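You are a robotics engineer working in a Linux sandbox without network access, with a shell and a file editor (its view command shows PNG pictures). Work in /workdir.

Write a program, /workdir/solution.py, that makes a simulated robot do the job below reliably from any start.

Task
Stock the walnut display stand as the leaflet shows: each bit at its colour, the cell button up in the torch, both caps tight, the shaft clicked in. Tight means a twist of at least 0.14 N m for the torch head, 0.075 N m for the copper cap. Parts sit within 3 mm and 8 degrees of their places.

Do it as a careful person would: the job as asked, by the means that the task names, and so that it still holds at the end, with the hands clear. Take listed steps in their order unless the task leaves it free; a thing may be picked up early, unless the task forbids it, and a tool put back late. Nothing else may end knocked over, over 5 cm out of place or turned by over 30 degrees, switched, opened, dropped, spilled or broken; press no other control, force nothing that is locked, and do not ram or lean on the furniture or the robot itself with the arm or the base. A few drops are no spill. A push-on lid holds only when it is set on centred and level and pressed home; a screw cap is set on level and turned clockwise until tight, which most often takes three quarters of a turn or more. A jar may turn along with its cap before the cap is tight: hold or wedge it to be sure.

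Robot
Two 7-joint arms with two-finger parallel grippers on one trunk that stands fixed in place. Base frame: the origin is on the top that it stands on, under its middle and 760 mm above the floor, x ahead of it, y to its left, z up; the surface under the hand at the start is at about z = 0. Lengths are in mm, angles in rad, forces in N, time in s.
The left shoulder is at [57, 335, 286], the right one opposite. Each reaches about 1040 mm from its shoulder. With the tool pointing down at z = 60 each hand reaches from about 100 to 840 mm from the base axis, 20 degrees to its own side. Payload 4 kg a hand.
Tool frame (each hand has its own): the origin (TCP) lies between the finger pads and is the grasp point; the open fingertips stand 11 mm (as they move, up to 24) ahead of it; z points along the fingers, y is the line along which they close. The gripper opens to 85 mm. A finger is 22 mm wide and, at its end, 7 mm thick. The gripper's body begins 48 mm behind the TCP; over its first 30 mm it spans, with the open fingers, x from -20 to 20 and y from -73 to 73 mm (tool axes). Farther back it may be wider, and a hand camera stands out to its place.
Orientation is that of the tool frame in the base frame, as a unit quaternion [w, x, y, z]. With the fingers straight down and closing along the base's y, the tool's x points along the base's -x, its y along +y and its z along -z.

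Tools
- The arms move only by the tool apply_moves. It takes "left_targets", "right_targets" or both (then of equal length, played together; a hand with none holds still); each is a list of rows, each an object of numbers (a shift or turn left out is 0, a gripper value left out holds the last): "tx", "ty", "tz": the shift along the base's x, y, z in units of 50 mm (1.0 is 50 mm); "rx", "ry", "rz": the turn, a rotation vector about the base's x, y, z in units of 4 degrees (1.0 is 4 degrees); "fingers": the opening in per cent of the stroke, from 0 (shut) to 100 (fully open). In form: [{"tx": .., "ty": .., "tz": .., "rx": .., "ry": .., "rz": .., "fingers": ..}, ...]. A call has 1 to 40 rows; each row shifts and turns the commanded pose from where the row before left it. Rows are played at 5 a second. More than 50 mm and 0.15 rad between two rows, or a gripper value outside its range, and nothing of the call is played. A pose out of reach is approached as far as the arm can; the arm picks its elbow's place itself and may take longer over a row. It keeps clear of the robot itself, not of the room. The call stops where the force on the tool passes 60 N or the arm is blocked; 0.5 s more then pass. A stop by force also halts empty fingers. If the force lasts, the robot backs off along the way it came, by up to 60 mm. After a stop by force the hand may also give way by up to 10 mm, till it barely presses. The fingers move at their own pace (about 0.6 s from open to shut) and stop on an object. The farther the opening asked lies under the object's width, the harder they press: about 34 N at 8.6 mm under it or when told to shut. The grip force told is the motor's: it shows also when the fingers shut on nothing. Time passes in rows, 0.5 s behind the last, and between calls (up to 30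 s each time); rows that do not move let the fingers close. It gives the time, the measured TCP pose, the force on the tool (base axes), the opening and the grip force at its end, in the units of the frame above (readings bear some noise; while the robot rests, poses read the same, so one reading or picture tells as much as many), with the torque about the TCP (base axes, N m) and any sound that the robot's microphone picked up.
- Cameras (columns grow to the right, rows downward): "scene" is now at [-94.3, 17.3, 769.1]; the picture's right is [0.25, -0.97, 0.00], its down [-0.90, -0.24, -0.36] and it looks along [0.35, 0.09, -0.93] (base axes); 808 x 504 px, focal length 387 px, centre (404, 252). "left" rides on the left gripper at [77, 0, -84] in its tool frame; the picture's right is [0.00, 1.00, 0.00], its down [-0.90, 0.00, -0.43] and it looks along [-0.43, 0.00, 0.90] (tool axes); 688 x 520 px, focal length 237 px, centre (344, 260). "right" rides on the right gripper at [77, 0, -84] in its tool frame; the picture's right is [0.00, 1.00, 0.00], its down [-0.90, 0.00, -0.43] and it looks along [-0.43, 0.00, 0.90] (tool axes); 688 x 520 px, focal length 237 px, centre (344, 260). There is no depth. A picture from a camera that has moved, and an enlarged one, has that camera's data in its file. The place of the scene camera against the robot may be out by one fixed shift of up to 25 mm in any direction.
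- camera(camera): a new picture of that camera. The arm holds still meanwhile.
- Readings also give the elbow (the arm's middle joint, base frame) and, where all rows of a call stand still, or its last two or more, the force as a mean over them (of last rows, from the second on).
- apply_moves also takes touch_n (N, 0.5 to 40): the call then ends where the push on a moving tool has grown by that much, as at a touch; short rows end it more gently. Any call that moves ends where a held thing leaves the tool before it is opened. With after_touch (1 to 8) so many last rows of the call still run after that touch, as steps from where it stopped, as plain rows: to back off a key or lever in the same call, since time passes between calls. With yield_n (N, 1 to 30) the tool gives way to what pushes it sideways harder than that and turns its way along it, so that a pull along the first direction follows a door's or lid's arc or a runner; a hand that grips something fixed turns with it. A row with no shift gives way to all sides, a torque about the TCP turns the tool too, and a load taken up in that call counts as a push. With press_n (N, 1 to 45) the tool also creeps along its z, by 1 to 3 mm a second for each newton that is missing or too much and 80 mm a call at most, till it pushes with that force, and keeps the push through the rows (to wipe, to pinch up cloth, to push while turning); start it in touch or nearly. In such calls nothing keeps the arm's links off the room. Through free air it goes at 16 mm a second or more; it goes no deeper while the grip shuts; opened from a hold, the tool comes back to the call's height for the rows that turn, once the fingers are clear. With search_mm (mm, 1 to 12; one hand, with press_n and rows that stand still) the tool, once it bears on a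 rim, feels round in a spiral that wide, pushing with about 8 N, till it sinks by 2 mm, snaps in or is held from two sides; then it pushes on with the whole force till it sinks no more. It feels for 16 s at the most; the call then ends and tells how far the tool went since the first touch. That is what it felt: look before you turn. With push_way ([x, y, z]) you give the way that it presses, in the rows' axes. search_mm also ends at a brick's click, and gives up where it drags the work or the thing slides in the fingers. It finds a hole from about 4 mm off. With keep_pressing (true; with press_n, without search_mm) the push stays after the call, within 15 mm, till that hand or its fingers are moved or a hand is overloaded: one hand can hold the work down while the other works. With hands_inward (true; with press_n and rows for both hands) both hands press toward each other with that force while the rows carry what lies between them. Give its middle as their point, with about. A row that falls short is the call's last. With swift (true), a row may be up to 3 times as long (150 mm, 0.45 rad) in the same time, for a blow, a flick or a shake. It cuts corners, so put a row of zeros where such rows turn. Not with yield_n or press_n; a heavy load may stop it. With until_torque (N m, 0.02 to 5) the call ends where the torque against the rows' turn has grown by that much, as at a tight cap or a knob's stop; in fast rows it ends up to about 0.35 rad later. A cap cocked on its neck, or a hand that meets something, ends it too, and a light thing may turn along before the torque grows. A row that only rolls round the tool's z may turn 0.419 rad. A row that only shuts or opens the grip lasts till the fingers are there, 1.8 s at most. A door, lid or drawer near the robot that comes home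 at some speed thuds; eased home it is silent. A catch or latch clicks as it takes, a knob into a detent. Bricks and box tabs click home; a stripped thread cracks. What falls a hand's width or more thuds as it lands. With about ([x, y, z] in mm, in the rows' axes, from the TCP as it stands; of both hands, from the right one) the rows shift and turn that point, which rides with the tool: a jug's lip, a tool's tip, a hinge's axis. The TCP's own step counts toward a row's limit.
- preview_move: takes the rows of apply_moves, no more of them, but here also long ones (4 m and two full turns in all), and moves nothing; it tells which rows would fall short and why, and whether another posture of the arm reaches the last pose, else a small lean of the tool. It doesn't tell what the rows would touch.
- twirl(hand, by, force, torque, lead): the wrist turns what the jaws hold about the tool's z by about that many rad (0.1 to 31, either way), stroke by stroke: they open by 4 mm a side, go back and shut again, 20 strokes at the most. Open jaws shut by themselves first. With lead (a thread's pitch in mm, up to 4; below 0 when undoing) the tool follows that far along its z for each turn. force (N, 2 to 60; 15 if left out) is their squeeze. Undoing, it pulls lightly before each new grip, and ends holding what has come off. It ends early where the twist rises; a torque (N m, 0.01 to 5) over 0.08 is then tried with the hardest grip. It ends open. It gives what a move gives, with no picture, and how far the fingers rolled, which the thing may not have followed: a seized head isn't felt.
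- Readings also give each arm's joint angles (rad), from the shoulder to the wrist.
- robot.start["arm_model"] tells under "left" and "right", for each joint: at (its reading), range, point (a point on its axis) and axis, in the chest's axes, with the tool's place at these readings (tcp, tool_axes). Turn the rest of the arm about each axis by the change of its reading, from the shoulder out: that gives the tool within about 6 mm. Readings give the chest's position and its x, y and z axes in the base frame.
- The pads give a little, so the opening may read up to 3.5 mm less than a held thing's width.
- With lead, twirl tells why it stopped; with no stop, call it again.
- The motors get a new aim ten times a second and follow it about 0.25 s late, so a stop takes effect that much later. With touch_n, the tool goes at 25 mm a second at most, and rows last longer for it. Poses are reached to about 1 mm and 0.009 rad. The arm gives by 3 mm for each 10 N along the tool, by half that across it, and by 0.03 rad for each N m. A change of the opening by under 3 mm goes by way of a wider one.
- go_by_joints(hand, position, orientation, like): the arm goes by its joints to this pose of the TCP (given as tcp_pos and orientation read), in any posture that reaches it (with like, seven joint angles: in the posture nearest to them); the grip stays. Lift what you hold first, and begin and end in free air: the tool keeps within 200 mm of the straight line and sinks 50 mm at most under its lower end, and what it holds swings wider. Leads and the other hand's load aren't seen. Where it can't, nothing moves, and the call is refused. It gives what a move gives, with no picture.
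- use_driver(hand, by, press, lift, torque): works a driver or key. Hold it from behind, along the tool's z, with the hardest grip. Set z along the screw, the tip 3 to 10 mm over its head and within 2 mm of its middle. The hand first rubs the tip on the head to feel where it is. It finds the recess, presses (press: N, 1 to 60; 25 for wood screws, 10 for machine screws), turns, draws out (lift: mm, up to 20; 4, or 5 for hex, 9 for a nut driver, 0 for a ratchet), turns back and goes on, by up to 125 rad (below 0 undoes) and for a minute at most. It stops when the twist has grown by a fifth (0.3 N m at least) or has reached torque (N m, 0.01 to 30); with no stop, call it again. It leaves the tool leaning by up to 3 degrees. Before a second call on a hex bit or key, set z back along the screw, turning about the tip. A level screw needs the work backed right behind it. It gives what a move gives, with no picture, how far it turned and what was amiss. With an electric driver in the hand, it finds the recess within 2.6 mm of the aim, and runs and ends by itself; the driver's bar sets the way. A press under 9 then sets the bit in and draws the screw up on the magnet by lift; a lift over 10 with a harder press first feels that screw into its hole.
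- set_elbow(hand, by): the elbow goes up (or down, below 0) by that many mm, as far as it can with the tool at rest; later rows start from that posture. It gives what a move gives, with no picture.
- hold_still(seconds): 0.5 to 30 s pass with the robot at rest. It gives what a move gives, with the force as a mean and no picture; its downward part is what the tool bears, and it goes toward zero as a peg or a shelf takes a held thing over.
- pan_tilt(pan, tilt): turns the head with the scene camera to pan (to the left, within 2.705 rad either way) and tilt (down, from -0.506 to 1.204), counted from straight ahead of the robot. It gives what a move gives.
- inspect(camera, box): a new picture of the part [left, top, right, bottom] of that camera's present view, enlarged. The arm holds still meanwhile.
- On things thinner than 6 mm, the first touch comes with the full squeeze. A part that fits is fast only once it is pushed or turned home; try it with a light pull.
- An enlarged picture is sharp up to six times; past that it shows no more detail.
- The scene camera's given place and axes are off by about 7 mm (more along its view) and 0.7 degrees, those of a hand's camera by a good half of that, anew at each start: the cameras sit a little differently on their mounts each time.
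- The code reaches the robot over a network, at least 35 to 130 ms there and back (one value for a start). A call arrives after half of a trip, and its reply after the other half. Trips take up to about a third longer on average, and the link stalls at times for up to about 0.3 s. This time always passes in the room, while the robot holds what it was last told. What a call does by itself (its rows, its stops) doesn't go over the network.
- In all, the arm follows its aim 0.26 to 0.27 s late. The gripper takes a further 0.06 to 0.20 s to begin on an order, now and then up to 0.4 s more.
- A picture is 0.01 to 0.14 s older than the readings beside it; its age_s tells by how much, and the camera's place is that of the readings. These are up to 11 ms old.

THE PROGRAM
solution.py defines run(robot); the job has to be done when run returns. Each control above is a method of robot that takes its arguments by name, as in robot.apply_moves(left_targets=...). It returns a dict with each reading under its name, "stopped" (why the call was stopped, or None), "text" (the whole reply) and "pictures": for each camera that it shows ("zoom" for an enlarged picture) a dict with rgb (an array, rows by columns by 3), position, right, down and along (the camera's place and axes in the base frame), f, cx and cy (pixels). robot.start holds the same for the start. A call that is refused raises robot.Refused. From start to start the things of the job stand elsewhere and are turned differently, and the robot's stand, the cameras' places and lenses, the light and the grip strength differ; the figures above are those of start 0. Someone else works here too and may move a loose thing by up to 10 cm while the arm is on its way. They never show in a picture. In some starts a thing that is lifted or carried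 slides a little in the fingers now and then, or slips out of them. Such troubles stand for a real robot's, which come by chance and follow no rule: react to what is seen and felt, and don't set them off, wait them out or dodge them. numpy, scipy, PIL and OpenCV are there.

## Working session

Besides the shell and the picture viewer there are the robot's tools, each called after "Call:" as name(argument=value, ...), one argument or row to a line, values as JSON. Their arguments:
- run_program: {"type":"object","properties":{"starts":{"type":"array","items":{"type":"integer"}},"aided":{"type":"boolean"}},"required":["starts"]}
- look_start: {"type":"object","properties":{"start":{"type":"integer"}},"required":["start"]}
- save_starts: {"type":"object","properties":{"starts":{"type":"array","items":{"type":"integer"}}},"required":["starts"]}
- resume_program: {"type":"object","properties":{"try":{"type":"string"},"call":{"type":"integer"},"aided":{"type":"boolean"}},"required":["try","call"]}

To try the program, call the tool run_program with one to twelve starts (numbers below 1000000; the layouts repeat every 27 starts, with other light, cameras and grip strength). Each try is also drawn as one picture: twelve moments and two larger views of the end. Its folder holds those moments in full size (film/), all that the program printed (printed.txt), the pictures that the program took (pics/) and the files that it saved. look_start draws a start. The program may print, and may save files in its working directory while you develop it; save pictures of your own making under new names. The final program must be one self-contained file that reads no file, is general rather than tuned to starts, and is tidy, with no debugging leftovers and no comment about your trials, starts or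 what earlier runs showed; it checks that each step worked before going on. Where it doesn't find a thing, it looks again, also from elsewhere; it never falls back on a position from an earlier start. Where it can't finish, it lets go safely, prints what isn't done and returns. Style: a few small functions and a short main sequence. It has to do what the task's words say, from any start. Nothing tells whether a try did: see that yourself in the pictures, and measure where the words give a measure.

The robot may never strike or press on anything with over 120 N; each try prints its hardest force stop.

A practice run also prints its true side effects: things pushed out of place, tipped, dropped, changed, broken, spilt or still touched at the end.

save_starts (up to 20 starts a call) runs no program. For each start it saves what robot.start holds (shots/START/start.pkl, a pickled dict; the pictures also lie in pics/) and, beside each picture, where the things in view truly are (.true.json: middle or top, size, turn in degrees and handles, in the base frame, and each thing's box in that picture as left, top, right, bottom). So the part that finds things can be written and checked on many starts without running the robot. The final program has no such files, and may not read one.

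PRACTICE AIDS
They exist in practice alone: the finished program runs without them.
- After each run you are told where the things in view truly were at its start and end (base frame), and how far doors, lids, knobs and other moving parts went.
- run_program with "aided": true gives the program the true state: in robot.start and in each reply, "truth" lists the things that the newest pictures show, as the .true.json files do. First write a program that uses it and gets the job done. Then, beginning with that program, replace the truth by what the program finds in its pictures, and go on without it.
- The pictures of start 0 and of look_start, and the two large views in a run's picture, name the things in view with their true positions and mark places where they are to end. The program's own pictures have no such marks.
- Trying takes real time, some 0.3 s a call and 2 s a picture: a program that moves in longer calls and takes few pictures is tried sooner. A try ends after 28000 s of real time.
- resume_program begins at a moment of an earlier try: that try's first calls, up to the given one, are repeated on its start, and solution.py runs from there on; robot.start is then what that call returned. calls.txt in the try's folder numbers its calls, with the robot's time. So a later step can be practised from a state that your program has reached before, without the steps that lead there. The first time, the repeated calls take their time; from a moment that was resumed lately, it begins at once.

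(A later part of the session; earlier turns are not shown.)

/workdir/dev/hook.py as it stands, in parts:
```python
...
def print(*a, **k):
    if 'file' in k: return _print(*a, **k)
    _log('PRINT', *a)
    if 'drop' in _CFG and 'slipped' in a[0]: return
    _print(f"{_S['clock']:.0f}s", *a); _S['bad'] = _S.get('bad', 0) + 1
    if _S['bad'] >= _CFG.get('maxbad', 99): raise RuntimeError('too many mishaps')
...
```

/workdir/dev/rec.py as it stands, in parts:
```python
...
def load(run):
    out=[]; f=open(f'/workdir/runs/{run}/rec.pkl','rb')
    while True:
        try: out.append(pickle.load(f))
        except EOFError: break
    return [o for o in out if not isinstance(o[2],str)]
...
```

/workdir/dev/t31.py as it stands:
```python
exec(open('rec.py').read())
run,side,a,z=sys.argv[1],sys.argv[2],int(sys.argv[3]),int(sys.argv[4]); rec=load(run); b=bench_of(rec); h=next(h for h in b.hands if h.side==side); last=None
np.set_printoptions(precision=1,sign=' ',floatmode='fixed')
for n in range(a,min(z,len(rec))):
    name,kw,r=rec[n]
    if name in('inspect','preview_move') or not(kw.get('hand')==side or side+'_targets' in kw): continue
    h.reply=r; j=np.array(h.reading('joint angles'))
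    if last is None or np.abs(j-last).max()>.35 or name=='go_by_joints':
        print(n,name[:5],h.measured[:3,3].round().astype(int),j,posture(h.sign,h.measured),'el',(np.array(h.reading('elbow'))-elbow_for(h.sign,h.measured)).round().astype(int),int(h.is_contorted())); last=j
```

View /tmp/o.png

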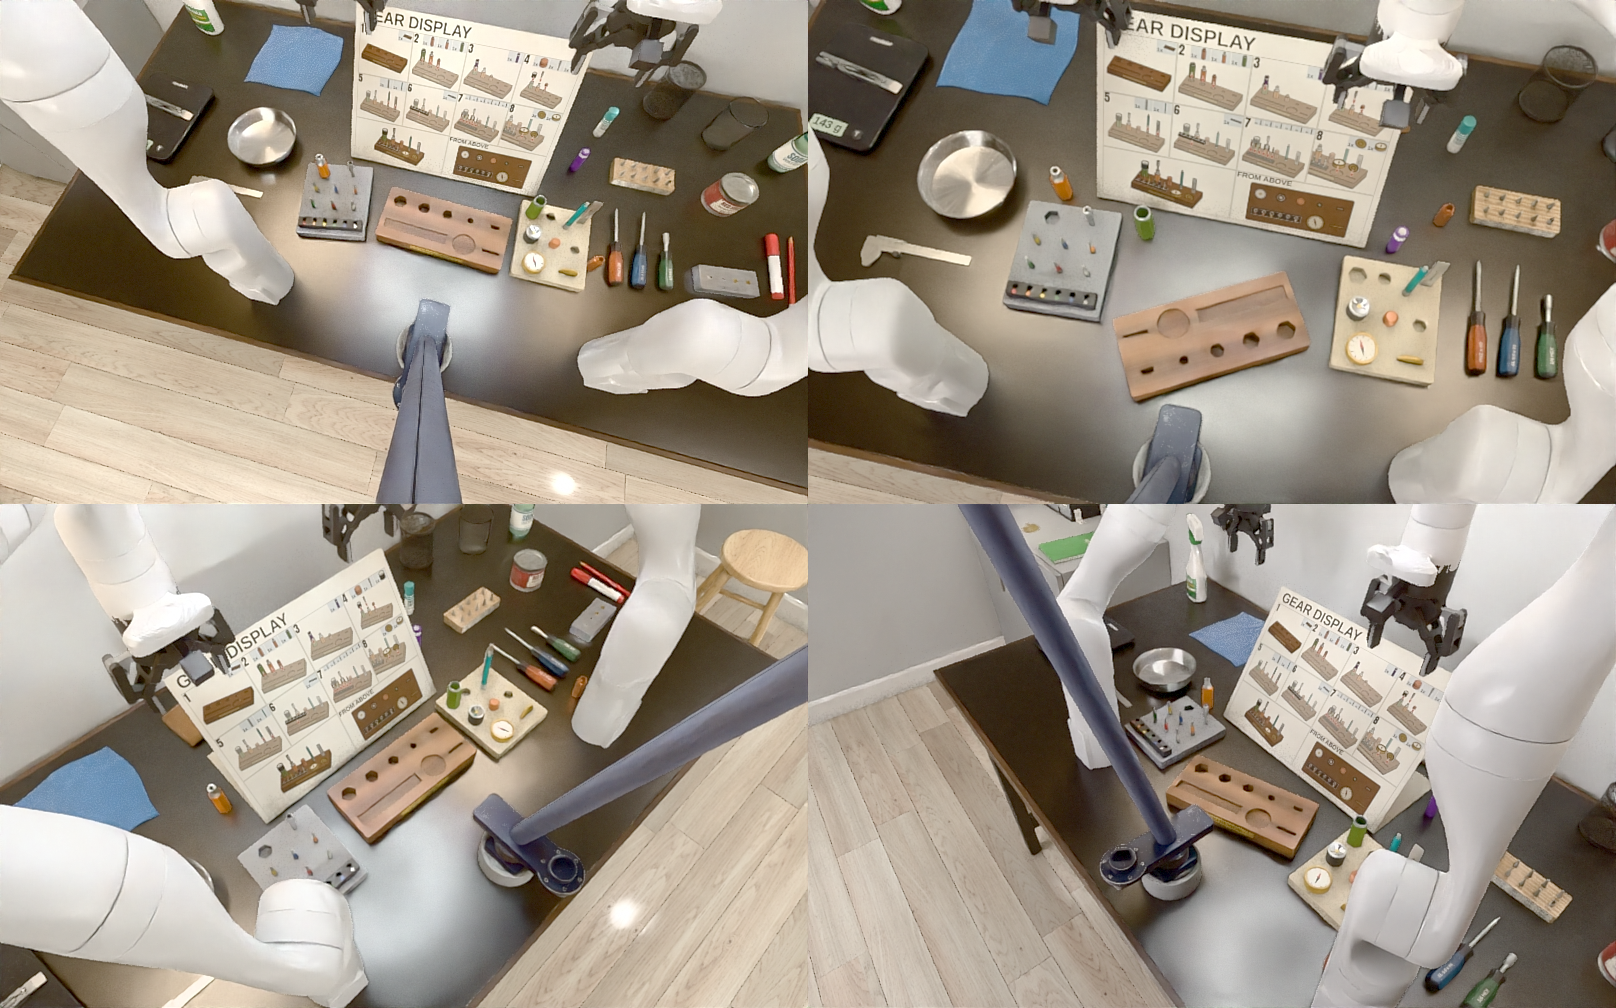

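```bash
cd /workdir/dev; python3 - <<'E'
import cv2,glob,numpy as np,pickle
out=[]
for s in (0,5,16,21,3,11):
    p=pickle.load(open(f'/workdir/shots/{s}/start.pkl','rb'))['pictures']['scene']
    X,Y=np.meshgrid(np.arange(900,-300,-2.5),np.arange(950,-950,-2.5),indexing='ij')
    P=np.stack([X,Y,0*X],-1)-p['position']
    z=P@p['along']; u=p['cx']+p['f']*(P@p['right'])/z; v=p['cy']+p['f']*(P@p['down'])/z
    im=cv2.remap(np.asarray(p['rgb'])[:,:,::-1].copy(),u.astype('f'),v.astype('f'),1)
    im=np.clip(255*(im/255)**0.6,0,255).astype('uint8')
    for x in range(0,900,100): cv2.line(im,(0,int((900-x)/2.5)),(12,int((900-x)/2.5)),(0,0,255)); cv2.putText(im,str(x),(14,int((900-x)/2.5)+4),0,.4,(0,0,255))
    for x in (600,700): cv2.line(im,(0,int((900-x)/2.5)),(760,int((900-x)/2.5)),(0,0,255))
    for y in range(-900,901,300): cv2.line(im,(int((950-y)/2.5),0),(int((950-y)/2.5),480),(255,0,0)); cv2.putText(im,str(y),(int((950-y)/2.5),470),0,.4,(255,0,0))
    out.append(im)
cv2.imwrite('/tmp/o.png',np.vstack([np.hstack(out[i:i+2]) for i in (0,2,4)]))
E
python3 - <<'E'
import json,glob
for s in (0,21,3):
    for f in glob.glob(f'/workdir/shots/{s}/pics/*scene*true.json'):
        t=json.load(open(f)); t=t['things'] if isinstance(t,dict) else t
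        print(s,[(x['name'],x.get('centre') or x.get('top'),x.get('size')) for x in t if (x.get('centre') or [0,0,0])[0]>450 or abs((x.get('centre') or [0,0,0])[1])>450])
E
```

```text
0 [('purple cell', [477.0, -236.0, 33.0], [18.0, 18.0, 65.0])]
21 [('purple cell', [452.0, -195.0, 33.0], [18.0, 18.0, 65.0])]
3 []
```

View /tmp/o.png

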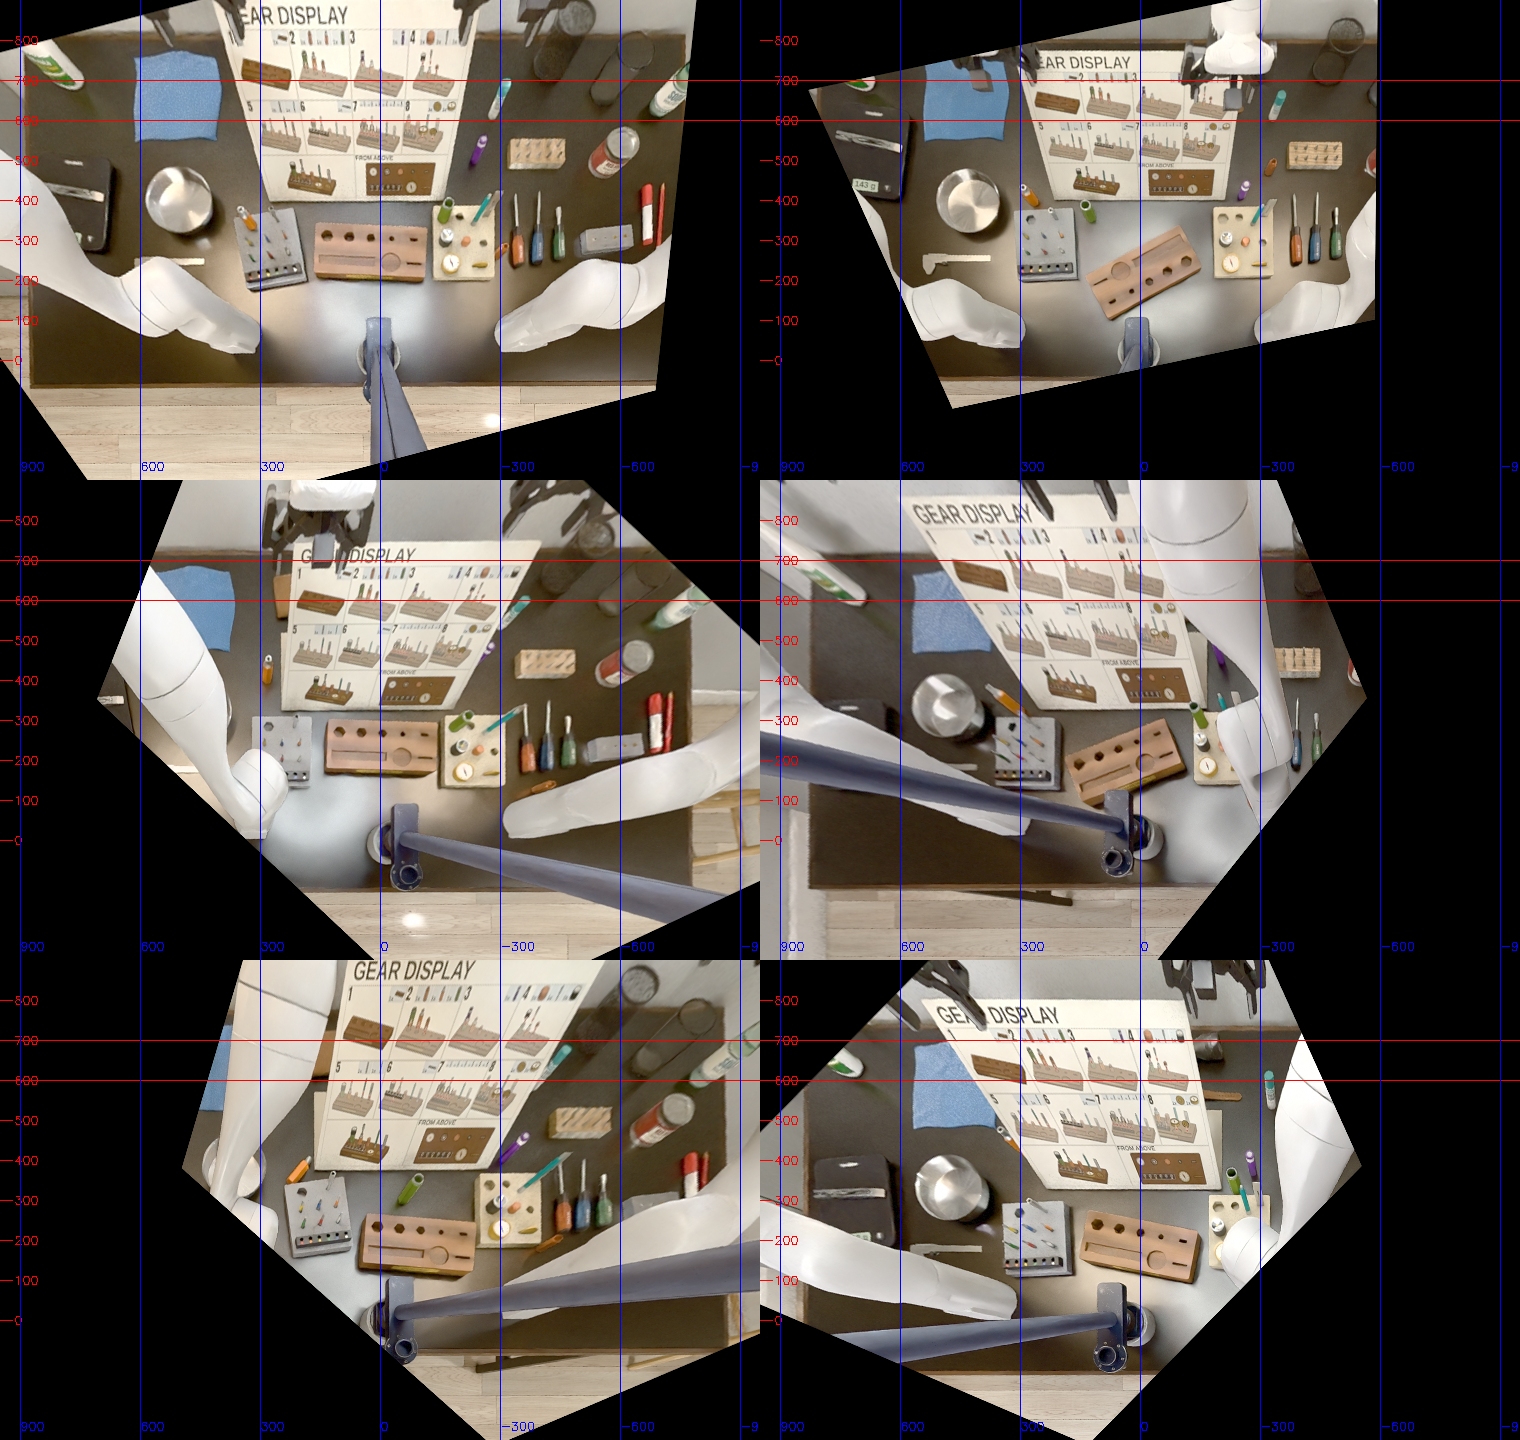

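```bash
cd /workdir/dev; sed -E 's/ \| hardest press.*stops so far: [0-9]+//; s/ hardest press.*stops so far: [0-9]+//' ../runs/023_start75/log.txt | tail -62 | cut -c1-300 | grep -v "^ "; sed -n '/^def map_clutter/,/^def [a-z_]*(/p' src/b_vision.py
```

```text
<run_path>.Mishap: the right hand cannot get there

During handling of the above exception, another exception occurred:

Traceback (most recent call last):
<run_path>.Mishap: the right hand cannot get there

During handling of the above exception, another exception occurred:

Traceback (most recent call last):
Refused: row 1 steps farther than a row can; nothing moved

[542 1346.0] real 2631 cpu 452
def map_clutter(views, things, screen):
    """How high unknown things may be: space is free where the views see through it to bare table."""
    heights = np.arange(3, 130, 6)
    points = (GROUND[:, :, None] + np.outer(heights, [0, 0, 1])).reshape(-1, 3)
    free = seen = 0
    for view in views:
        pixels = view.project(points)
        shown = ~view.covers(view.mask(view.robot() + screen, 4), pixels)
        free, seen = free + (shown & view.covers(bare(view, things), pixels)), seen + shown
    taken = (free <= seen / 4).reshape(*GROUND.shape[:2], -1)
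    return grey_opening(6 * np.cumprod(taken, axis=2).sum(2), 2)


def needle_turn(view, compass):
```

```bash
cd /workdir/dev; sed -E 's/ \| hardest press.*stops so far: [0-9]+//; s/ hardest press.*stops so far: [0-9]+//' ../runs/023_start75/log.txt | grep "^\[5[0-9][0-9]\|^\[49" | cut -c1-330; python3 t31.py 023_start75 right 490 542 | head -40
```

```text
[490 1259.7]    r apply 3  [229.2, 324.4, 75.4] F [-0.6, 0.8, 0.5] o 6.6 j7 0.5
[491 1261.5]    r apply 5  [230.3, 324.6, 236.3] F [-0.1, 0.1, -0.3] o 6.6 j7 0.4
[491 1261.5] REFUSED go_by_joints it found no way there; nothing moved
[492 1265.3]    r apply 11  [140.2, 87.1, 125.6] F [0.0, 0.4, -0.8] o 6.6 j7 1.2
[493 1265.3] slide stand 0.62 (183.3,35.1,0.0 y-68.9 t0.0) 0.1s
[493 1265.3] refit bit rail 0.52 (139.6,74.7,26.0 y-68.5 t0.0) 0.1s
[493 1265.3] fit_load yellow bit 0.44 moved [-0.09  0.19 -0.  ] [-0.06 -0.06 -0.  ] 0.1s
[493 1265.3] take_aim (137.9,85.4,78.9 y-53.5 t179.9) 0.3s
[494 1267.6]    r apply 7 {'touch_n': 5} [135.9, 84.7, 94.4] F [0.1, -0.1, 0.0] o 6.6 j7 1.3
[495 1269.3]    r apply 12 {'touch_n': 5} [136.6, 85.6, 92.2] F [1.2, -0.5, 0.1] o 6.6 j7 1.3 | stopped in row 5 (right hand): TOUCH
[496 1269.3] refit bit rail 0.48 (140.3,75.1,26.0 y-67.9 t0.0) 0.1s
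[496 1269.3] fit_load yellow bit 0.44 moved [-0.04  0.11 -0.01] [0.03 0.03 0.  ] 0.1s
[496 1269.3] take_aim (138.4,85.7,78.9 y-52.9 t180.0) 0.2s
[497 1270.5]    r apply 1 {'touch_n': 5} [137.8, 85.2, 94.6] F [-0.7, 0.7, -0.2] o 6.6 j7 1.3
[498 1273.4]    r apply 12 {'touch_n': 5} [138.3, 84.8, 78.9] F [0.5, -0.4, 0.2] o 6.6 j7 1.3 | stopped in row 12 (right hand): TOUCH
[498 1273.4] insert yellow bit True off [ 0.39 -0.56 -0.01] depth 13 0.3s
[499 1274.5]    r apply 1  [138.4, 84.5, 78.9] F [-0.4, -0.3, -0.7] o 16.6 j7 1.3
[500 1276.2]    r apply 5  [138.3, 84.1, 148.4] F [-0.1, 0.2, -0.2] o 16.6 j7 1.2
[501 1276.2] refit yellow bit 0.62 (138.3,84.9,29.0 y-53.4 t0.0) 0.1s
[501 1276.2] ===== green bit
[502 1279.3]    r apply 3  [138.5, 85.3, 247.8] F [-0.2, 0.5, 0.1] o 16.6 j7 1.1
[502 1279.3] REFUSED go_by_joints it found no way there; nothing moved
[503 1283.3]    r apply 17  [288.9, -518.6, 329.9] F [-0.5, -0.5, 0.4] o 16.6 j7 0.3
[505 1283.3] plan_move green bit left cost 7.8 pick(198.8,320.3,50.8 z>149 t152.0 r0) put(149.9,58.0,74.8 z>112 t152.0 r0) span 6.4 to bit rail drop 0 1.7s
[506 1285.2]    l apply 2  [293.8, 517.6, 401.0] F [1.2, 0.4, 0.1] o 16.1 j7 1.2
[507 1290.4]    l go_by 0  [292.6, 518.9, 400.3] F [0.9, 0.2, -0.3] o 16.1 j7 1.0
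[508 1293.9]    l apply 14  [199.9, 320.8, 126.7] F [-0.3, 0.7, -0.8] o 36.1 j7 0.6
[510 1293.9] slide grey tray 0.58 (213.4,282.7,0.0 y-90.7 t0.0) 0.2s
[510 1293.9] support ['green bit'] 0.58 0.0s
[511 1295.4]    l apply 3  [200.1, 319.9, 90.4] F [0.0, -0.1, -0.6] o 14.9 j7 0.7
[512 1297.5]    l apply 8 {'touch_n': 4} [199.4, 320.9, 50.3] F [0.1, 0.2, -0.4] o 14.9 j7 0.8
[513 1298.7]    l apply 1  [199.3, 320.9, 50.3] F [-0.6, 0.5, -0.1] o 6.3 j7 0.8
[514 1299.9]    l apply 3  [199.3, 320.0, 70.1] F [-0.5, -0.8, 0.8] o 6.3 j7 0.7
[515 1301.5]    l apply 5  [199.0, 321.0, 232.5] F [-0.2, 0.7, 0.1] o 6.3 j7 0.4
[515 1301.5] REFUSED go_by_joints it found no way there; nothing moved
[516 1304.2]    l apply 10  [149.6, 56.9, 121.2] F [-0.3, 0.3, 0.3] o 6.3 j7 0.3
[517 1304.2] slide stand 0.71 (183.8,33.6,0.0 y-68.9 t0.0) 0.1s
[517 1304.2] refit bit rail 0.56 (139.2,73.8,26.0 y-68.2 t0.0) 0.1s
[517 1304.2] fit_load green bit 0.63 moved [-0.37  0.07  0.05] [-0.01 -0.11  0.  ] 0.1s
[517 1304.2] take_aim (148.7,56.7,74.3 z>112 t152.1 r-0) 0.3s
[518 1306.7]    l apply 7 {'touch_n': 5} [149.0, 58.4, 90.3] F [0.4, 0.0, -0.5] o 6.3 j7 0.4
[519 1309.8]    l apply 13 {'touch_n': 5} [149.1, 56.8, 73.9] F [-0.2, 0.0, 0.5] o 6.3 j7 0.4 | stopped in row 13 (left hand): TOUCH
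[519 1309.8] insert green bit True off [ 0.36  0.07 -0.44] depth 13 0.0s
[520 1311.0]    l apply 1  [149.1, 56.8, 73.8] F [0.2, -0.2, 0.1] o 16.3 j7 0.4
[521 1312.5]    l apply 5  [149.1, 57.4, 145.0] F [0.5, 0.9, -0.3] o 16.3 j7 0.3
[522 1312.5] refit green bit 0.62 (145.6,65.1,29.0 y-128.6 t0.0) 0.1s
[522 1312.5] ===== blue bit
[523 1314.5]    l apply 3  [148.7, 59.3, 248.5] F [0.4, -0.3, -0.6] o 16.3 j7 0.3
[523 1314.5] REFUSED go_by_joints it found no way there; nothing moved
[524 1317.8]    l apply 13  [290.2, 522.6, 327.1] F [-0.2, 0.0, -0.2] o 16.3 j7 0.3
[526 1317.8] plan_move blue bit right cost 4.6 pick(229.4,282.5,48.5 y-90.7 t180.0) put(153.2,45.5,72.5 y-68.2 t180.0) span 6.3 to bit rail drop 0 0.8s
[527 1319.6]    r apply 2  [289.7, -518.2, 398.9] F [0.3, -0.2, 0.2] o 16.6 j7 0.4
[528 1322.1]    r go_by 0  [289.4, -518.4, 399.2] F [0.5, 0.2, 0.2] o 16.6 j7 1.0
[529 1327.5]    r apply 23  [228.7, 282.3, 123.5] F [0.4, 0.3, -0.6] o 36.0 j7 0.5
[531 1327.5] slide grey tray 0.66 (212.9,282.6,0.0 y-90.9 t0.0) 0.1s
[531 1327.5] support ['blue bit'] 0.45 0.0s
[532 1328.9]    r apply 3  [229.7, 281.7, 88.0] F [0.1, 0.8, -0.4] o 14.7 j7 0.6
[533 1331.1]    r apply 8 {'touch_n': 4} [229.6, 282.1, 48.1] F [-0.6, -0.3, -0.7] o 14.7 j7 0.6
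[534 1332.2]    r apply 1  [229.5, 282.1, 48.4] F [0.0, -0.5, 0.0] o 6.6 j7 0.6
[535 1333.4]    r apply 3  [229.3, 282.5, 67.9] F [0.0, 0.2, -0.5] o 6.6 j7 0.6
[536 1335.3]    r apply 5  [229.8, 281.6, 229.6] F [0.6, 0.3, 0.5] o 6.6 j7 0.5
[536 1335.3] REFUSED go_by_joints it found no way there; nothing moved
[537 1336.5]    r apply 10  [147.6, 231.2, 210.0] F [0.0, 0.2, -0.4] o 6.6 j7 0.5 right hand out of reach, approached as far as the arm can: row 3 (row 3: the arm would meet the other arm; short by 13.0 mm and 0.017 rad)
[538 1337.9]    r apply 3  [148.5, 230.5, 299.7] F [0.2, -0.8, -0.3] o 6.6 j7 0.5
[538 1337.9] REFUSED go_by_joints it found no way there; nothing moved
[539 1339.0]    r apply 2  [147.5, 229.3, 368.7] F [0.9, -0.4, -0.5] o 6.6 j7 0.5
[539 1339.0] REFUSED go_by_joints it found no way there; nothing moved
[540 1340.4]    r apply 9  [162.5, 284.4, 257.6] F [0.6, 0.1, -1.0] o 6.6 j7 0.4 right hand out of reach, approached as far as the arm can: row 4 (row 4: the arm would meet the other arm; short by 20.0 mm and 0.0 rad)
[541 1341.6]    r apply 3  [162.9, 285.3, 349.1] F [-1.0, 0.5, 0.1] o 6.6 j7 0.3
[541 1341.6] REFUSED go_by_joints it found no way there; nothing moved
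[542 1346.0]    r apply 40 {'touch_n': 4} [163.7, 285.9, 259.5] F [0.1, -0.3, 0.3] o 6.6 j7 0.4 right hand out of reach, approached as far as the arm can: row 19 (row 19: the arm would meet the other arm; short by 4.0 mm and 0.0 rad)
[542 1346.0] REFUSED apply_moves row 1 steps farther than a row can; nothing moved
[542 1346.0] Traceback (most recent call last):
[542 1346.0] real 2631 cpu 452
490 apply [ 229  324   75] [-1.7 -1.1 -2.6  0.8 -0.5  1.3  0.5] [ 1.2  1.1 -0.4  0.7  0.4  1.3  0.1] el [-104   28   -2] 1
491 apply [ 230  325  236] [-1.8 -1.1 -2.6  0.3 -0.5  1.8  0.4] [ 1.3  1.1 -0.4  0.2  0.3  1.8  0.2] el [-46  11   9] 1
492 apply [ 140   87  126] [-1.4 -0.6 -2.6  1.8 -0.4  0.9  1.2] [ 0.9  0.6 -0.6  1.8  0.4  0.9  0.4] el [-181   35    4] 1
503 apply [ 289 -519  330] [-1.8  0.7 -2.0  1.8  0.6  1.7  0.3] [-2.2  0.2 -1.8  1.8  0.2  1.4  0.9] el [ -13 -179  -88] 1
528 go_by [ 289 -518  399] [-2.1  0.2 -1.7  1.6  0.2  1.6  1.0] [-2.3  0.2 -1.9  1.6  0.2  1.6  0.9] el [ 2  8  1] 1
529 apply [ 229  282  124] [-1.7 -1.0 -2.6  1.0 -0.5  1.3  0.5] [ 1.1  1.0 -0.4  0.9  0.4  1.3  0.1] el [-123   37   -1] 1
539 apply [ 148  229  369] [-1.6 -0.7 -2.6  0.7 -0.4  1.8  0.5] [ 1.3  0.7 -0.5  0.7  0.3  1.8  0.1] el [-98  17  -1] 1
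541 apply [ 163  285  349] [-1.7 -0.9 -2.6  0.3 -0.5  2.0  0.3] [ 1.4  1.0 -0.4  0.2  0.3  2.0  0.2] el [-41   4  12] 1
```

```bash
cd /workdir/dev; grep -n "PRINT\|=====" ../runs/023_start70/log.txt | head -12; ./lg 023_start70 110 190 | grep -v "preview\|find_board\|slide\|leads" | cut -c1-200 | head -70
```

```text
66:[ 58  130.0] ===== torch barrel
86:[ 75  169.4] ===== driver handle
106:[ 92  205.2] ===== copper capsule
148:[134  296.1] PRINT copper capsule: the copper capsule was missed by the fingers
180:[170  389.9] PRINT copper capsule: the copper capsule was missed by the fingers
238:[224  515.4] ===== cell
258:[241  546.7] ===== copper cap
304:[280  696.9] ===== torch head
336:[308  824.8] ===== extension shaft
359:[327  850.5] ===== pen
378:[343  873.4] ===== pry bar
397:[359  896.0] ===== bit rail
[110 273.1] r 7 {'touch_n': 5} [522.1,-478.1,29.9] F [-0.5,-0.5,0.3] o 16.6 j7 -0.7 @ 5: TOUCH
[110 273.1] insert copper capsule True off [-0.61 0.84 1.63] depth 0
[111 274.1] r 1 [521.9,-477.9,29.6] F [-0.5,0.8,-0.6] o 27.4 j7 -0.7 
[112 276.1] r 7 [521.6,-477.7,126.4] F [-0.2,0.2,0.2] o 27.4 j7 -0.9 
[113 276.1] refit copper capsule 0.29 (514.4,-490.6,9.8 z>61 t90.0 r-120)
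[115 276.1] plan_move copper capsule right cost 12.6 pick(539.9,-449.3,24.8 z>-120 t125.0 r-180) put(258.8,37.2,65.2 z>-92 t145.0 r0) span 17.0 to stand drop 0
[116 280.7] r 13 [538.8,-450.3,124.5] F [0.5,0.0,0.2] o 46.4 j7 -2.1 
[118 280.7] support ['copper capsule'] 0.24
[118 280.7] refit copper capsule 0.31 (506.7,-489.8,9.8 z>60 t90.0 r-120)
[120 280.7] plan_move copper capsule right cost 12.4 pick(534.4,-442.1,24.8 z>-120 t125.0 r-180) put(258.8,37.2,65.2 z>-92 t145.0 r0) span 17.0 to stand drop 0
[121 283.2] r 2 [540.0,-449.7,193.5] F [-0.3,0.0,-0.4] o 46.4 j7 -2.1 
[122 286.7] r go_by 0 [539.9,-449.6,193.4] F [0.3,0.4,0.1] o 46.4 j7 -2.5 
[123 287.7] r 2 [537.5,-442.6,123.2] F [0.2,-0.2,0.5] o 46.4 j7 -2.6 
[125 287.7] support ['copper capsule'] 0.29
[125 287.7] refit copper capsule 0.33 (514.9,-494.2,9.8 z>63 t90.0 r-120)
[127 287.7] plan_move copper capsule right cost 12.1 pick(540.1,-445.0,24.8 z>-117 t125.0 r-180) put(258.8,37.2,65.2 z>-92 t145.0 r0) span 17.0 to stand drop 0
[128 290.3] r 1 [543.4,-445.6,123.0] F [0.6,0.4,-0.3] o 46.4 j7 -2.6 
[130 290.3] support ['copper capsule'] 0.26
[130 290.3] refit copper capsule 0.30 (514.1,-494.1,9.8 z>63 t90.0 r-120)
[131 292.4] r 5 [544.4,-445.8,68.2] F [-5.2,0.4,31.7] o 28.0 j7 -2.7 
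[132 293.4] r 9 {'touch_n': 4} [544.8,-445.6,66.7] F [0.3,0.4,1.0] o 26.2 j7 -2.7 @ 2: TOUCH
[133 294.7] r 1 [544.5,-445.4,67.0] F [0.5,0.5,0.7] o 30.3 j7 -2.7 
[134 296.1] r 4 [544.5,-445.8,124.5] F [0.4,0.6,-0.5] o 30.3 j7 -2.7 
[134 296.1] PRINT copper capsule: the copper capsule was missed by the fingers
[134 296.1] --- survey copper capsule
[135 304.8] r 40 [341.1,-190.9,388.0] F [-0.1,-0.5,0.1] o 84.7 j7 1.9 
[136 305.8] l 2 [288.3,517.4,391.2] F [-0.1,0.2,0.0] o 31.1 j7 1.2 
[137 310.6] l go_by 0 [339.9,189.4,389.8] F [0.0,0.5,-0.3] o 31.1 j7 2.4 
[140 312.8] l 7 [450.9,398.6,390.0] F [0.6,-0.1,-0.4] o 84.8 j7 2.8 
[141 313.6] r 1 [341.0,-190.8,388.9] F [-0.1,0.1,0.6] o 84.7 j7 1.9 
[142 317.9] r go_by 0 [449.6,-400.6,390.1] F [1.1,0.2,-0.5] o 84.7 j7 3.1 
[145 320.3] l 7 [209.8,330.0,389.5] F [0.0,1.0,0.0] o 84.8 j7 2.4 
[146 322.8] r 7 [209.6,-327.9,391.1] F [0.3,0.4,0.0] o 84.7 j7 2.5 
[149 333.8] l go_by 0 [209.4,330.2,389.8] F [0.8,-1.1,-0.4] o 84.8 j7 2.8 
[152 336.2] r 7 [448.9,-400.6,388.8] F [-0.1,0.5,0.3] o 84.7 j7 2.8 
[153 339.2] l 7 [450.5,403.0,391.7] F [-0.5,0.1,-0.3] o 84.8 j7 2.9 
[156 341.6] r 7 [340.4,-191.0,391.1] F [-0.8,-0.4,-0.2] o 84.7 j7 2.4 
[157 344.4] l 7 [339.7,190.0,391.1] F [-0.5,0.6,0.6] o 84.8 j7 2.5 
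[160 344.4] examine copper capsule 0.44 sup 0.50 views 2 (532.1,-451.3,10.3 z>-121 t88.2 r90)
[160 344.4] examine copper capsule 0.31 sup 0.22 views 5 (255.5,-143.6,20.3 z>1 t91.2 r86)
[160 344.4] settle copper capsule None (532.1,-451.3,8.5 z>-121 t90.0 r90)
[161 379.2] l 19 [290.9,520.6,330.5] F [1.5,0.9,0.8] o 84.8 j7 1.0 
[163 379.2] plan_move copper capsule right cost 22.2 pick(503.5,-499.0,21.9 z>59 t115.0 r180) put(245.9,22.9,65.6 z>-2 t155.0 r0) span 19.6 to stand drop 0
[164 383.8] r 19 [502.1,-499.3,119.2] F [0.5,-0.2,-0.5] o 48.7 j7 1.9 
[166 383.8] support ['copper capsule'] 0.46
[166 383.8] refit copper capsule 0.53 (532.0,-450.7,8.5 z>-120 t90.0 r90)
[167 385.9] r 5 [503.9,-498.4,49.9] F [-0.3,-0.3,12.9] o 30.0 j7 1.9 
[168 386.9] r 5 {'touch_n': 4} [504.0,-498.5,49.7] F [1.5,1.2,2.6] o 29.2 j7 1.9 @ 2: TOUCH
[169 388.3] r 1 [503.5,-498.8,50.2] F [1.4,-0.4,4.5] o 32.9 j7 1.9 
[170 389.9] r 5 [503.8,-499.4,120.4] F [-0.1,-0.6,0.4] o 33.4 j7 1.9 
[170 389.9] PRINT copper capsule: the copper capsule was missed by the fingers
[170 389.9] --- survey copper capsule
[171 392.1] r 7 [502.6,-501.1,388.7] F [-0.1,0.6,-0.8] o 33.4 j7 1.5 
[172 395.3] r go_by 0 [339.8,-190.0,390.1] F [-0.4,-0.7,0.6] o 33.4 j7 2.4 
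[173 400.6] l 19 [339.3,189.8,390.7] F [0.0,-0.3,0.0] o 84.8 j7 2.8 
[176 403.6] l go_by 0 [450.2,400.5,389.4] F [0.1,0.5,1.3] o 84.8 j7 3.1 
[177 405.8] r 7 [449.7,-400.9,390.3] F [0.3,0.2,0.6] o 85.1 j7 2.8 
[180 409.3] l 7 [212.2,328.9,390.0] F [-0.2,1.8,0.0] o 84.8 j7 2.5 
[181 411.3] r 7 [210.1,-330.9,389.9] F [-0.2,-0.1,0.6] o 85.1 j7 2.4 
[184 422.3] r go_by 0 [210.3,-329.8,390.2] F [0.8,0.2,0.3] o 85.1 j7 2.8 
[185 425.1] l 7 [451.1,401.2,390.5] F [0.2,0.2,0.1] o 84.8 j7 2.8 
[186 428.2] r 7 [448.8,-400.9,392.9] F [0.4,-0.3,0.4] o 85.1 j7 2.9 
[188 430.3] r 7 [338.2,-192.3,390.7] F [1.1,-0.2,-0.6] o 85.1 j7 2.5 
[189 433.1] l 7 [341.3,189.6,389.1] F [0.4,0.5,0.2] o 84.8 j7 2.4 
[190 433.1] examine copper capsule 0.43 sup 0.51 views 2 (532.4,-451.6,9.6 z>-121 t89.1 r-90)
[190 433.1] settle copper capsule None (532.4,-451.6,8.5 z>-121 t90.0 r-90)
```

```bash
cd /workdir/dev; ./lg 023_start70 92 110 | cut -c1-260 | head -30; ./lh 023_start70 190 224 | head -20; cat t4.py; cat t18.py
```

```text
[ 92 205.2] refit driver handle 0.62 (261.1,72.4,10.0 y-152.7 t0.0)
[ 92 205.2] ===== copper capsule
[ 93 239.3] l 16 [288.7,518.6,329.8] F [0.2,0.0,0.9] o 31.1 j7 1.2 
[ 95 239.3] plan_move copper capsule right cost 43.7 pick(141.7,-377.9,30.4 z>125 t125.0 r180) put(522.5,-479.3,28.1 z>60 t145.0 r-0) span 17.0 to None drop 0
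[ 96 240.6] r 2 [287.8,-520.1,398.3] F [-0.2,0.1,0.2] o 34.3 j7 1.2 
[ 97 245.6] r go_by 0 [288.6,-520.5,398.3] F [-0.1,0.2,-0.5] o 34.3 j7 1.0 
[ 98 249.6] r 16 [142.1,-376.6,121.9] F [-0.1,0.4,-0.5] o 46.3 j7 1.8 
[100 249.6] support ['copper capsule'] 0.14
[100 249.6] refit copper capsule 0.55 (131.8,-364.9,51.0 y65.2 t180.0)
[101 251.2] r 3 [142.1,-378.8,82.3] F [-0.5,-0.1,0.5] o 26.2 j7 1.8 
[102 254.0] r 11 {'touch_n': 4} [142.9,-379.9,29.5] F [-0.2,0.8,-0.2] o 26.2 j7 1.9 
[103 255.0] r 1 [142.9,-379.9,29.5] F [0.4,0.6,-0.1] o 17.1 j7 1.9 
[104 256.2] r 3 [141.5,-379.6,50.5] F [-0.7,1.3,0.0] o 17.1 j7 1.9 
[105 258.4] r 6 [139.9,-381.3,274.0] F [0.2,-0.5,-0.4] o 17.1 j7 1.8 
[106 261.9] r go_by 0 [141.8,-379.9,274.6] F [-1.3,0.6,0.0] o 17.1 j7 2.7 
[107 269.4] r 33 [522.9,-479.1,60.8] F [-1.0,-0.4,-1.4] o 16.6 j7 -0.8 
[108 269.4] fit_load copper capsule 0.53 moved [-0.23 -0.02 -0.09] [ 0.02 0.43 -0.01]
[108 269.4] take_aim (522.7,-478.9,28.3 z>60 t144.6 r0)
[109 271.5] r 6 {'touch_n': 5} [522.3,-478.2,31.5] F [-1.2,0.7,0.3] o 16.6 j7 -0.7 
[110 273.1] r 7 {'touch_n': 5} [522.1,-478.1,29.9] F [-0.5,-0.5,0.3] o 16.6 j7 -0.7 @ 5: TOUCH
[110 273.1] insert copper capsule True off [-0.61 0.84 1.63] depth 0
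[190 433.1] examine copper capsule 0.43 sup 0.51 views 2 (532.4,-451.6,9.6 z>-121 t89.1 r-90)
[190 433.1] settle copper capsule None (532.4,-451.6,8.5 z>-121 t90.0 r-90)
[193 467.9] plan_move copper capsule right cost 21.8 pick(508.9,-491.6,27.8 z>59 t145.0 r180) put(529.7,-463.3,46.4 z>-120 t125.0 r0) span 19.6 to None drop 0
[196 472.5] support ['copper capsule'] 0.19
[196 472.5] refit copper capsule 0.67 (532.4,-449.9,8.5 z>-120 t90.0 r-90)
[202 483.3] fit_load copper capsule 0.54 moved [-0.39 0.29 0.43] [-0.26 -0.12 0.37]
[204 487.7] insert copper capsule True off [ 2.24 -0.27 -0.07] depth 0
[207 490.7] refit copper capsule 0.57 (523.2,-478.0,0.0 y150.3 t0.0)
[209 490.7] plan_move copper capsule right cost 2.4 pick(523.2,-478.0,53.3 y-89.7 t180.0) put(259.3,22.4,63.3 y27.7 t180.0) span 17.0 to stand drop 0
[212 493.7] support ['copper capsule'] 0.12
[212 493.7] refit copper capsule 0.53 (521.5,-479.9,0.0 y150.0 t0.0)
[218 505.5] fit_load copper capsule 0.48 moved [-0.56 -0.13 0.06] [ 0.06 -0.76 -0. ]
[221 512.4] insert copper capsule True off [ 0.09 0.93 -0.13] depth 22
[224 515.4] refit copper capsule 0.43 (257.8,22.0,10.0 y-91.3 t0.0)
[224 515.4] ===== cell
# offline planning check on all true layouts
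import sys,pickle,time
exec(open('/workdir/solution.py').read())
TR=pickle.load(open('truth.pkl','rb'))
NM={'torch barrel':'torch barrel','driver handle':'driver handle','copper capsule':'copper capsule','cell':'purple cell'}
class R: pass
def setup(n):
    r=R(); r.start=pickle.load(open(f'/workdir/shots/{n}/start.pkl','rb')); b=Bench(r); T=TR[n]; b.clutter=np.zeros(GROUND.shape[:2])
    f=lambda k: pose(*T[k]['centre'][:2],yaw=T[k]['yaw'])
    b.stand.local=f('walnut display stand'); b.trays[0].local=f('brass compass')@pose(34,56); b.trays[1].local=f('bit rail')@pose(0,63)
    b.leaflet.local=pose(*(np.round((b.trays[0].local[:2,3]+[107,255]-[30,0])/50)*50+[30,0]),yaw=-90)
    for p in b.parts[:4]:
        t=T[NM[p.name]]
        if t['tilt']>30: p.put(None,pose(*t['centre'][:2],p.size[1]/2,t['yaw']+90,90)@pose(yaw=90,z=-p.size[2]/2))
        elif t['foot_top_z'][0]==5: p.parent,p.local=p.tray,pose(*p.nest)
        else: p.put(None,f(NM[p.name]))
    return b
make_room=lambda b,h: None
Hand.can_reach=lambda s,t: True
def chain(b,p):
    o=''
    for k in range(5):
        try: pl=plan_move(b,p)
        except Mishap: pl=None
        if pl is None: o+="NONE"; break
        L=[np.arccos(-(e@pl.grip.tool)[2,2])/DEG for e in (p.pose,pl.goal.pose)]
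        o+=f"{pl.hand.side[0]}{L[0]:.0f}"+(f"/{L[1]:.0f}" if abs(L[0]-L[1])>1 else '')+(f'[{pl.cost:.0f}]' if pl.cost>12 else '')+('d' if pl.goal.cost==8 else '')
        for h in b.hands: h.parked=h is not pl.hand
        pl.hand.reply={**pl.hand.reply,pl.hand.side+'_joint angles':posture(pl.hand.sign,pl.goal.pose@pl.grip.tool)}
        p.parent,p.local=pl.goal.parent,pl.goal.local
        if p.parent is p.holder: return o
        o+='>'+('nest' if p.parent else f'{p.middle[:2].round().astype(int)}u{p.upset(p.pose[2])}')+'>'
    p.parent,p.local=p.holder,pose(*p.seat); return o
if __name__=='__main__':
  for n in map(int,sys.argv[1:]):
    b=setup(n); t=time.time()
    _print(n,' '.join(chain(b,p) for p in b.parts),round(time.time()-t))
# planner chain from a snapshot:  t18.py run:snap:part
exec(open('rec.py').read())
def chain(b,p):
    b.failures=[]
    for step in range(4):
        t=time.time(); pl=Planner(b,p); goals=pl.seats(); plan=pl.best(goals)
        if plan is None or plan.cost>22: plan=pl.best(goals+pl.detours())
        if plan is None: print(p.name,'NONE'); return False
        print(f'{p.name} {plan.hand.side} cost {plan.cost:.1f} pick{_p(p.pose@plan.grip.tool)} put{_p(plan.goal.pose@plan.grip.tool)} span {plan.grip.span:.1f} to {plan.goal.parent and plan.goal.parent.name} {time.time()-t:.0f}s')
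        p.parent,p.local=plan.goal.parent,plan.goal.local
        if p.parent is p.holder: return True
if __name__=='__main__':
  for a in sys.argv[1:]:
    r,n,k=a.split(':'); b=snap(r.replace('s','_start'),int(n)); chain(b,b.parts[int(k)])
```

```bash
cd /workdir/dev; grep -n "PRINT" ../runs/023_start79/log.txt | head; ./lh 023_start79 90 330 | grep -v "leads_for\|support\|slide" | cut -c1-230 | head -70
```

```text
129:[112  238.3] PRINT copper capsule: the copper capsule slipped out of the fingers
156:[138  320.7] PRINT copper capsule: the left hand cannot get there
168:[149  365.1] PRINT copper capsule: the copper capsule was missed by the fingers
302:[257  514.0] PRINT copper capsule: the copper capsule does not go in
349:[299  571.6] PRINT copper cap: the copper cap was missed by the fingers
521:[453  983.5] PRINT bit rail: the bit rail slipped out of the fingers
775:[656 1302.4] PRINT The stand is stocked.
[ 95 215.8] fit_load driver handle 0.58 moved [-0.32 -0.23 -0.01] [ 0.34 -0.1 0.09]
[ 97 221.5] insert driver handle True off [-0.37 0.34 -0.37] depth 22
[100 224.2] refit driver handle 0.58 (278.1,173.1,10.0 y72.5 t0.0)
[100 224.2] ===== copper capsule
[102 224.2] plan_move copper capsule left cost 4.7 pick(179.8,-190.3,55.3 z>-19 t165.0 r0) put(267.7,121.4,65.3 z>133 t165.0 r0) span 17.0 to stand drop 0
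[107 230.6] refit copper capsule 0.54 (184.3,-192.1,0.0 y101.9 t0.0)
[112 238.3] PRINT copper capsule: the copper capsule slipped out of the fingers
[112 238.3] --- survey copper capsule
[133 279.5] examine copper capsule 0.64 sup 0.75 views 2 (153.5,-186.6,8.9 z>164 t88.7 r30)
[133 279.5] settle copper capsule None (153.5,-186.6,8.5 z>164 t90.0 r30)
[136 314.0] plan_move copper capsule left cost 22.1 pick(106.3,-172.7,28.3 z>-16 t155.0 r-0) put(249.5,-150.9,54.2 z>-0 t115.0 r180) span 19.6 to beige tray drop 0
[138 320.7] REFUSED go_by_joints it found no way there; nothing moved
[138 320.7] PRINT copper capsule: the left hand cannot get there
[140 320.7] plan_move copper capsule left cost 23.0 pick(106.3,-172.7,28.3 z>-16 t155.0 r180) put(268.8,106.3,73.9 z>103 t115.0 r0) span 19.6 to stand drop 15
[141 351.9] REFUSED go_by_joints it found no way there; nothing moved
[144 357.0] refit copper capsule 0.73 (152.9,-186.8,8.5 z>163 t90.0 r30)
[149 365.1] PRINT copper capsule: the copper capsule was missed by the fingers
[149 365.1] --- survey copper capsule
[173 412.8] examine copper capsule 0.55 sup 0.67 views 3 (171.3,-157.6,9.2 z>-162 t89.5 r-90)
[173 412.8] examine copper capsule 0.35 sup 0.39 views 3 (358.3,-548.5,9.7 z>-1 t92.1 r40)
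[173 412.8] settle copper capsule None (171.3,-157.6,8.5 z>-162 t90.0 r-90)
[176 425.6] plan_move copper capsule left cost 15.4 pick(122.1,-174.0,27.8 z>18 t145.0 r180) put(268.6,106.8,61.9 z>103 t125.0 r0) span 19.6 to stand drop 0
[179 431.8] refit copper capsule 0.73 (170.6,-158.1,8.5 z>-162 t90.0 r-90)
[185 442.6] fit_load copper capsule 0.54 moved [ 0.01 -0.65 0.33] [ 0.3 -0.16 -0.43]
[188 446.2] fit_load copper capsule 0.60 moved [-0.38 -0.31 -0.03] [ 0.18 -0.21 -0.26]
[188 446.2] fit_swing copper capsule moved [-0.7 -0. 0.72]
[191 448.6] fit_load copper capsule 0.65 moved [ 0.02 -0.17 -0.22] [ 0.14 0.09 -0.18]
[194 451.3] fit_load copper capsule 0.66 moved [ 0.06 -0.09 -0.22] [ 0.08 0.1 -0.11]
[197 454.0] fit_load copper capsule 0.64 moved [0.29 0.03 0.16] [-0.01 -0.05 0.02]
[197 454.0] fit_swing copper capsule moved [-1.99 0. 1.93]
[200 456.8] fit_load copper capsule 0.60 moved [ 0.29 -0.04 -0.12] [ 0.04 0.19 -0.05]
[203 459.3] fit_load copper capsule 0.61 moved [ 0.21 -0. -0.24] [ 0.02 0.18 -0.02]
[206 462.0] fit_load copper capsule 0.63 moved [ 0.17 -0.02 -0.03] [ 0.01 0.19 -0.01]
[209 464.5] fit_load copper capsule 0.62 moved [ 0.06 -0.02 0.06] [ 0. 0.14 -0. ]
[212 467.4] fit_load copper capsule 0.61 moved [ 0.19 0.02 -0.15] [-0.01 0.25 0.01]
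[215 469.9] fit_load copper capsule 0.62 moved [-0.03 0.02 -0.13] [-0.01 0.02 0.01]
[216 471.5] insert copper capsule False off [ 0.2 -0.99 23.88] depth 22
[219 473.6] fit_load copper capsule 0.61 moved [ 0.27 -0. -0.17] [ 0. 0.25 -0. ]
[222 477.0] fit_load copper capsule 0.60 moved [-0.05 -0. -0.05] [ 0.01 -0. -0.01]
[225 479.4] fit_load copper capsule 0.63 moved [-0.11 -0. -0.05] [ 0. -0. -0.]
[228 481.9] fit_load copper capsule 0.62 moved [-0.04 0.04 -0.06] [-0.04 0.02 0.05]
[231 484.5] fit_load copper capsule 0.61 moved [-0.03 0.01 -0.11] [-0. 0. 0.]
[234 487.1] fit_load copper capsule 0.65 moved [ 0.03 0. -0.1 ] [ 0. 0.08 -0. ]
[237 489.8] fit_load copper capsule 0.61 moved [ 0.09 0.01 -0.19] [-0.01 0.12 0.01]
[240 492.5] fit_load copper capsule 0.62 moved [ 0.05 0.01 -0.13] [-0.02 0.08 0.02]
[243 495.1] fit_load copper capsule 0.62 moved [ 0.03 0. -0.1 ] [-0.01 0.08 0.01]
[246 497.7] fit_load copper capsule 0.59 moved [ 0.08 0.01 -0.12] [ 0. 0.1 -0.01]
[249 500.2] fit_load copper capsule 0.62 moved [ 0.1 0.02 -0.1 ] [-0.02 0.11 0.02]
[250 501.7] insert copper capsule False off [ 1.13 -2.66 22.9 ] depth 22
[253 507.4] fit_load copper capsule 0.68 moved [0.28 0.07 0.34] [-0.27 -0.06 -0.22]
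[255 511.1] insert copper capsule True off [-0.6 0.84 1.02] depth 0
[257 514.0] PRINT copper capsule: the copper capsule does not go in
[259 514.0] plan_move copper capsule left cost 18.7 pick(121.3,-174.4,27.8 z>18 t145.0 r180) put(268.5,105.9,61.9 z>103 t125.0 r0) span 19.6 to stand drop 0
[262 516.2] refit copper capsule 0.74 (170.4,-156.9,8.5 z>-162 t90.0 r-90)
[268 526.8] fit_load copper capsule 0.61 moved [-0.24 -0.12 0.18] [ 0.09 -0.32 -0.13]
[270 532.5] insert copper capsule True off [ 0.72 0.52 -0.07] depth 22
[273 535.8] refit copper capsule 0.56 (264.6,124.7,10.0 y13.5 t0.0)
[273 535.8] ===== cell
[275 535.8] plan_move cell left cost 3.4 pick(435.8,-102.8,60.3 z>107 t165.0 r0) put(296.6,220.3,109.3 z>148 t165.0 r0) span 18.0 to torch barrel drop 34
[278 539.9] refit cell 0.69 (434.0,-98.4,0.0 y-14.2 t0.0)
[284 550.2] refit torch barrel 0.54 (292.7,223.3,10.0 y-47.1 t0.0)
[284 550.2] fit_load cell 0.70 moved [ 0.15 0.11 -0.2 ] [-0.11 0.18 0.03]
[286 556.9] insert cell True off [ 0.29 -1.06 -1.87] depth 32
[289 559.5] ===== copper cap
[291 559.5] plan_move copper cap left cost 4.0 pick(265.4,-110.7,48.2 z>45 t165.0 r0) put(265.9,120.4,87.5 z>103 t165.0 r0) span 20.0 to copper capsule drop 0
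[299 571.6] PRINT copper cap: the copper cap was missed by the fingers
[299 571.6] --- survey copper cap
[321 609.5] examine copper cap 0.57 sup 0.62 views 5 (322.4,-87.4,19.8 y-110.4 t0.7)
[321 609.5] settle copper cap None (322.5,-87.4,19.0 y-110.4 t0.0)
[324 620.1] plan_move copper cap right cost 3.6 pick(322.5,-87.4,46.2 y-65.4 t180.0) put(264.8,126.0,85.5 y-61.5 t180.0) span 20.0 to copper capsule drop 0
```

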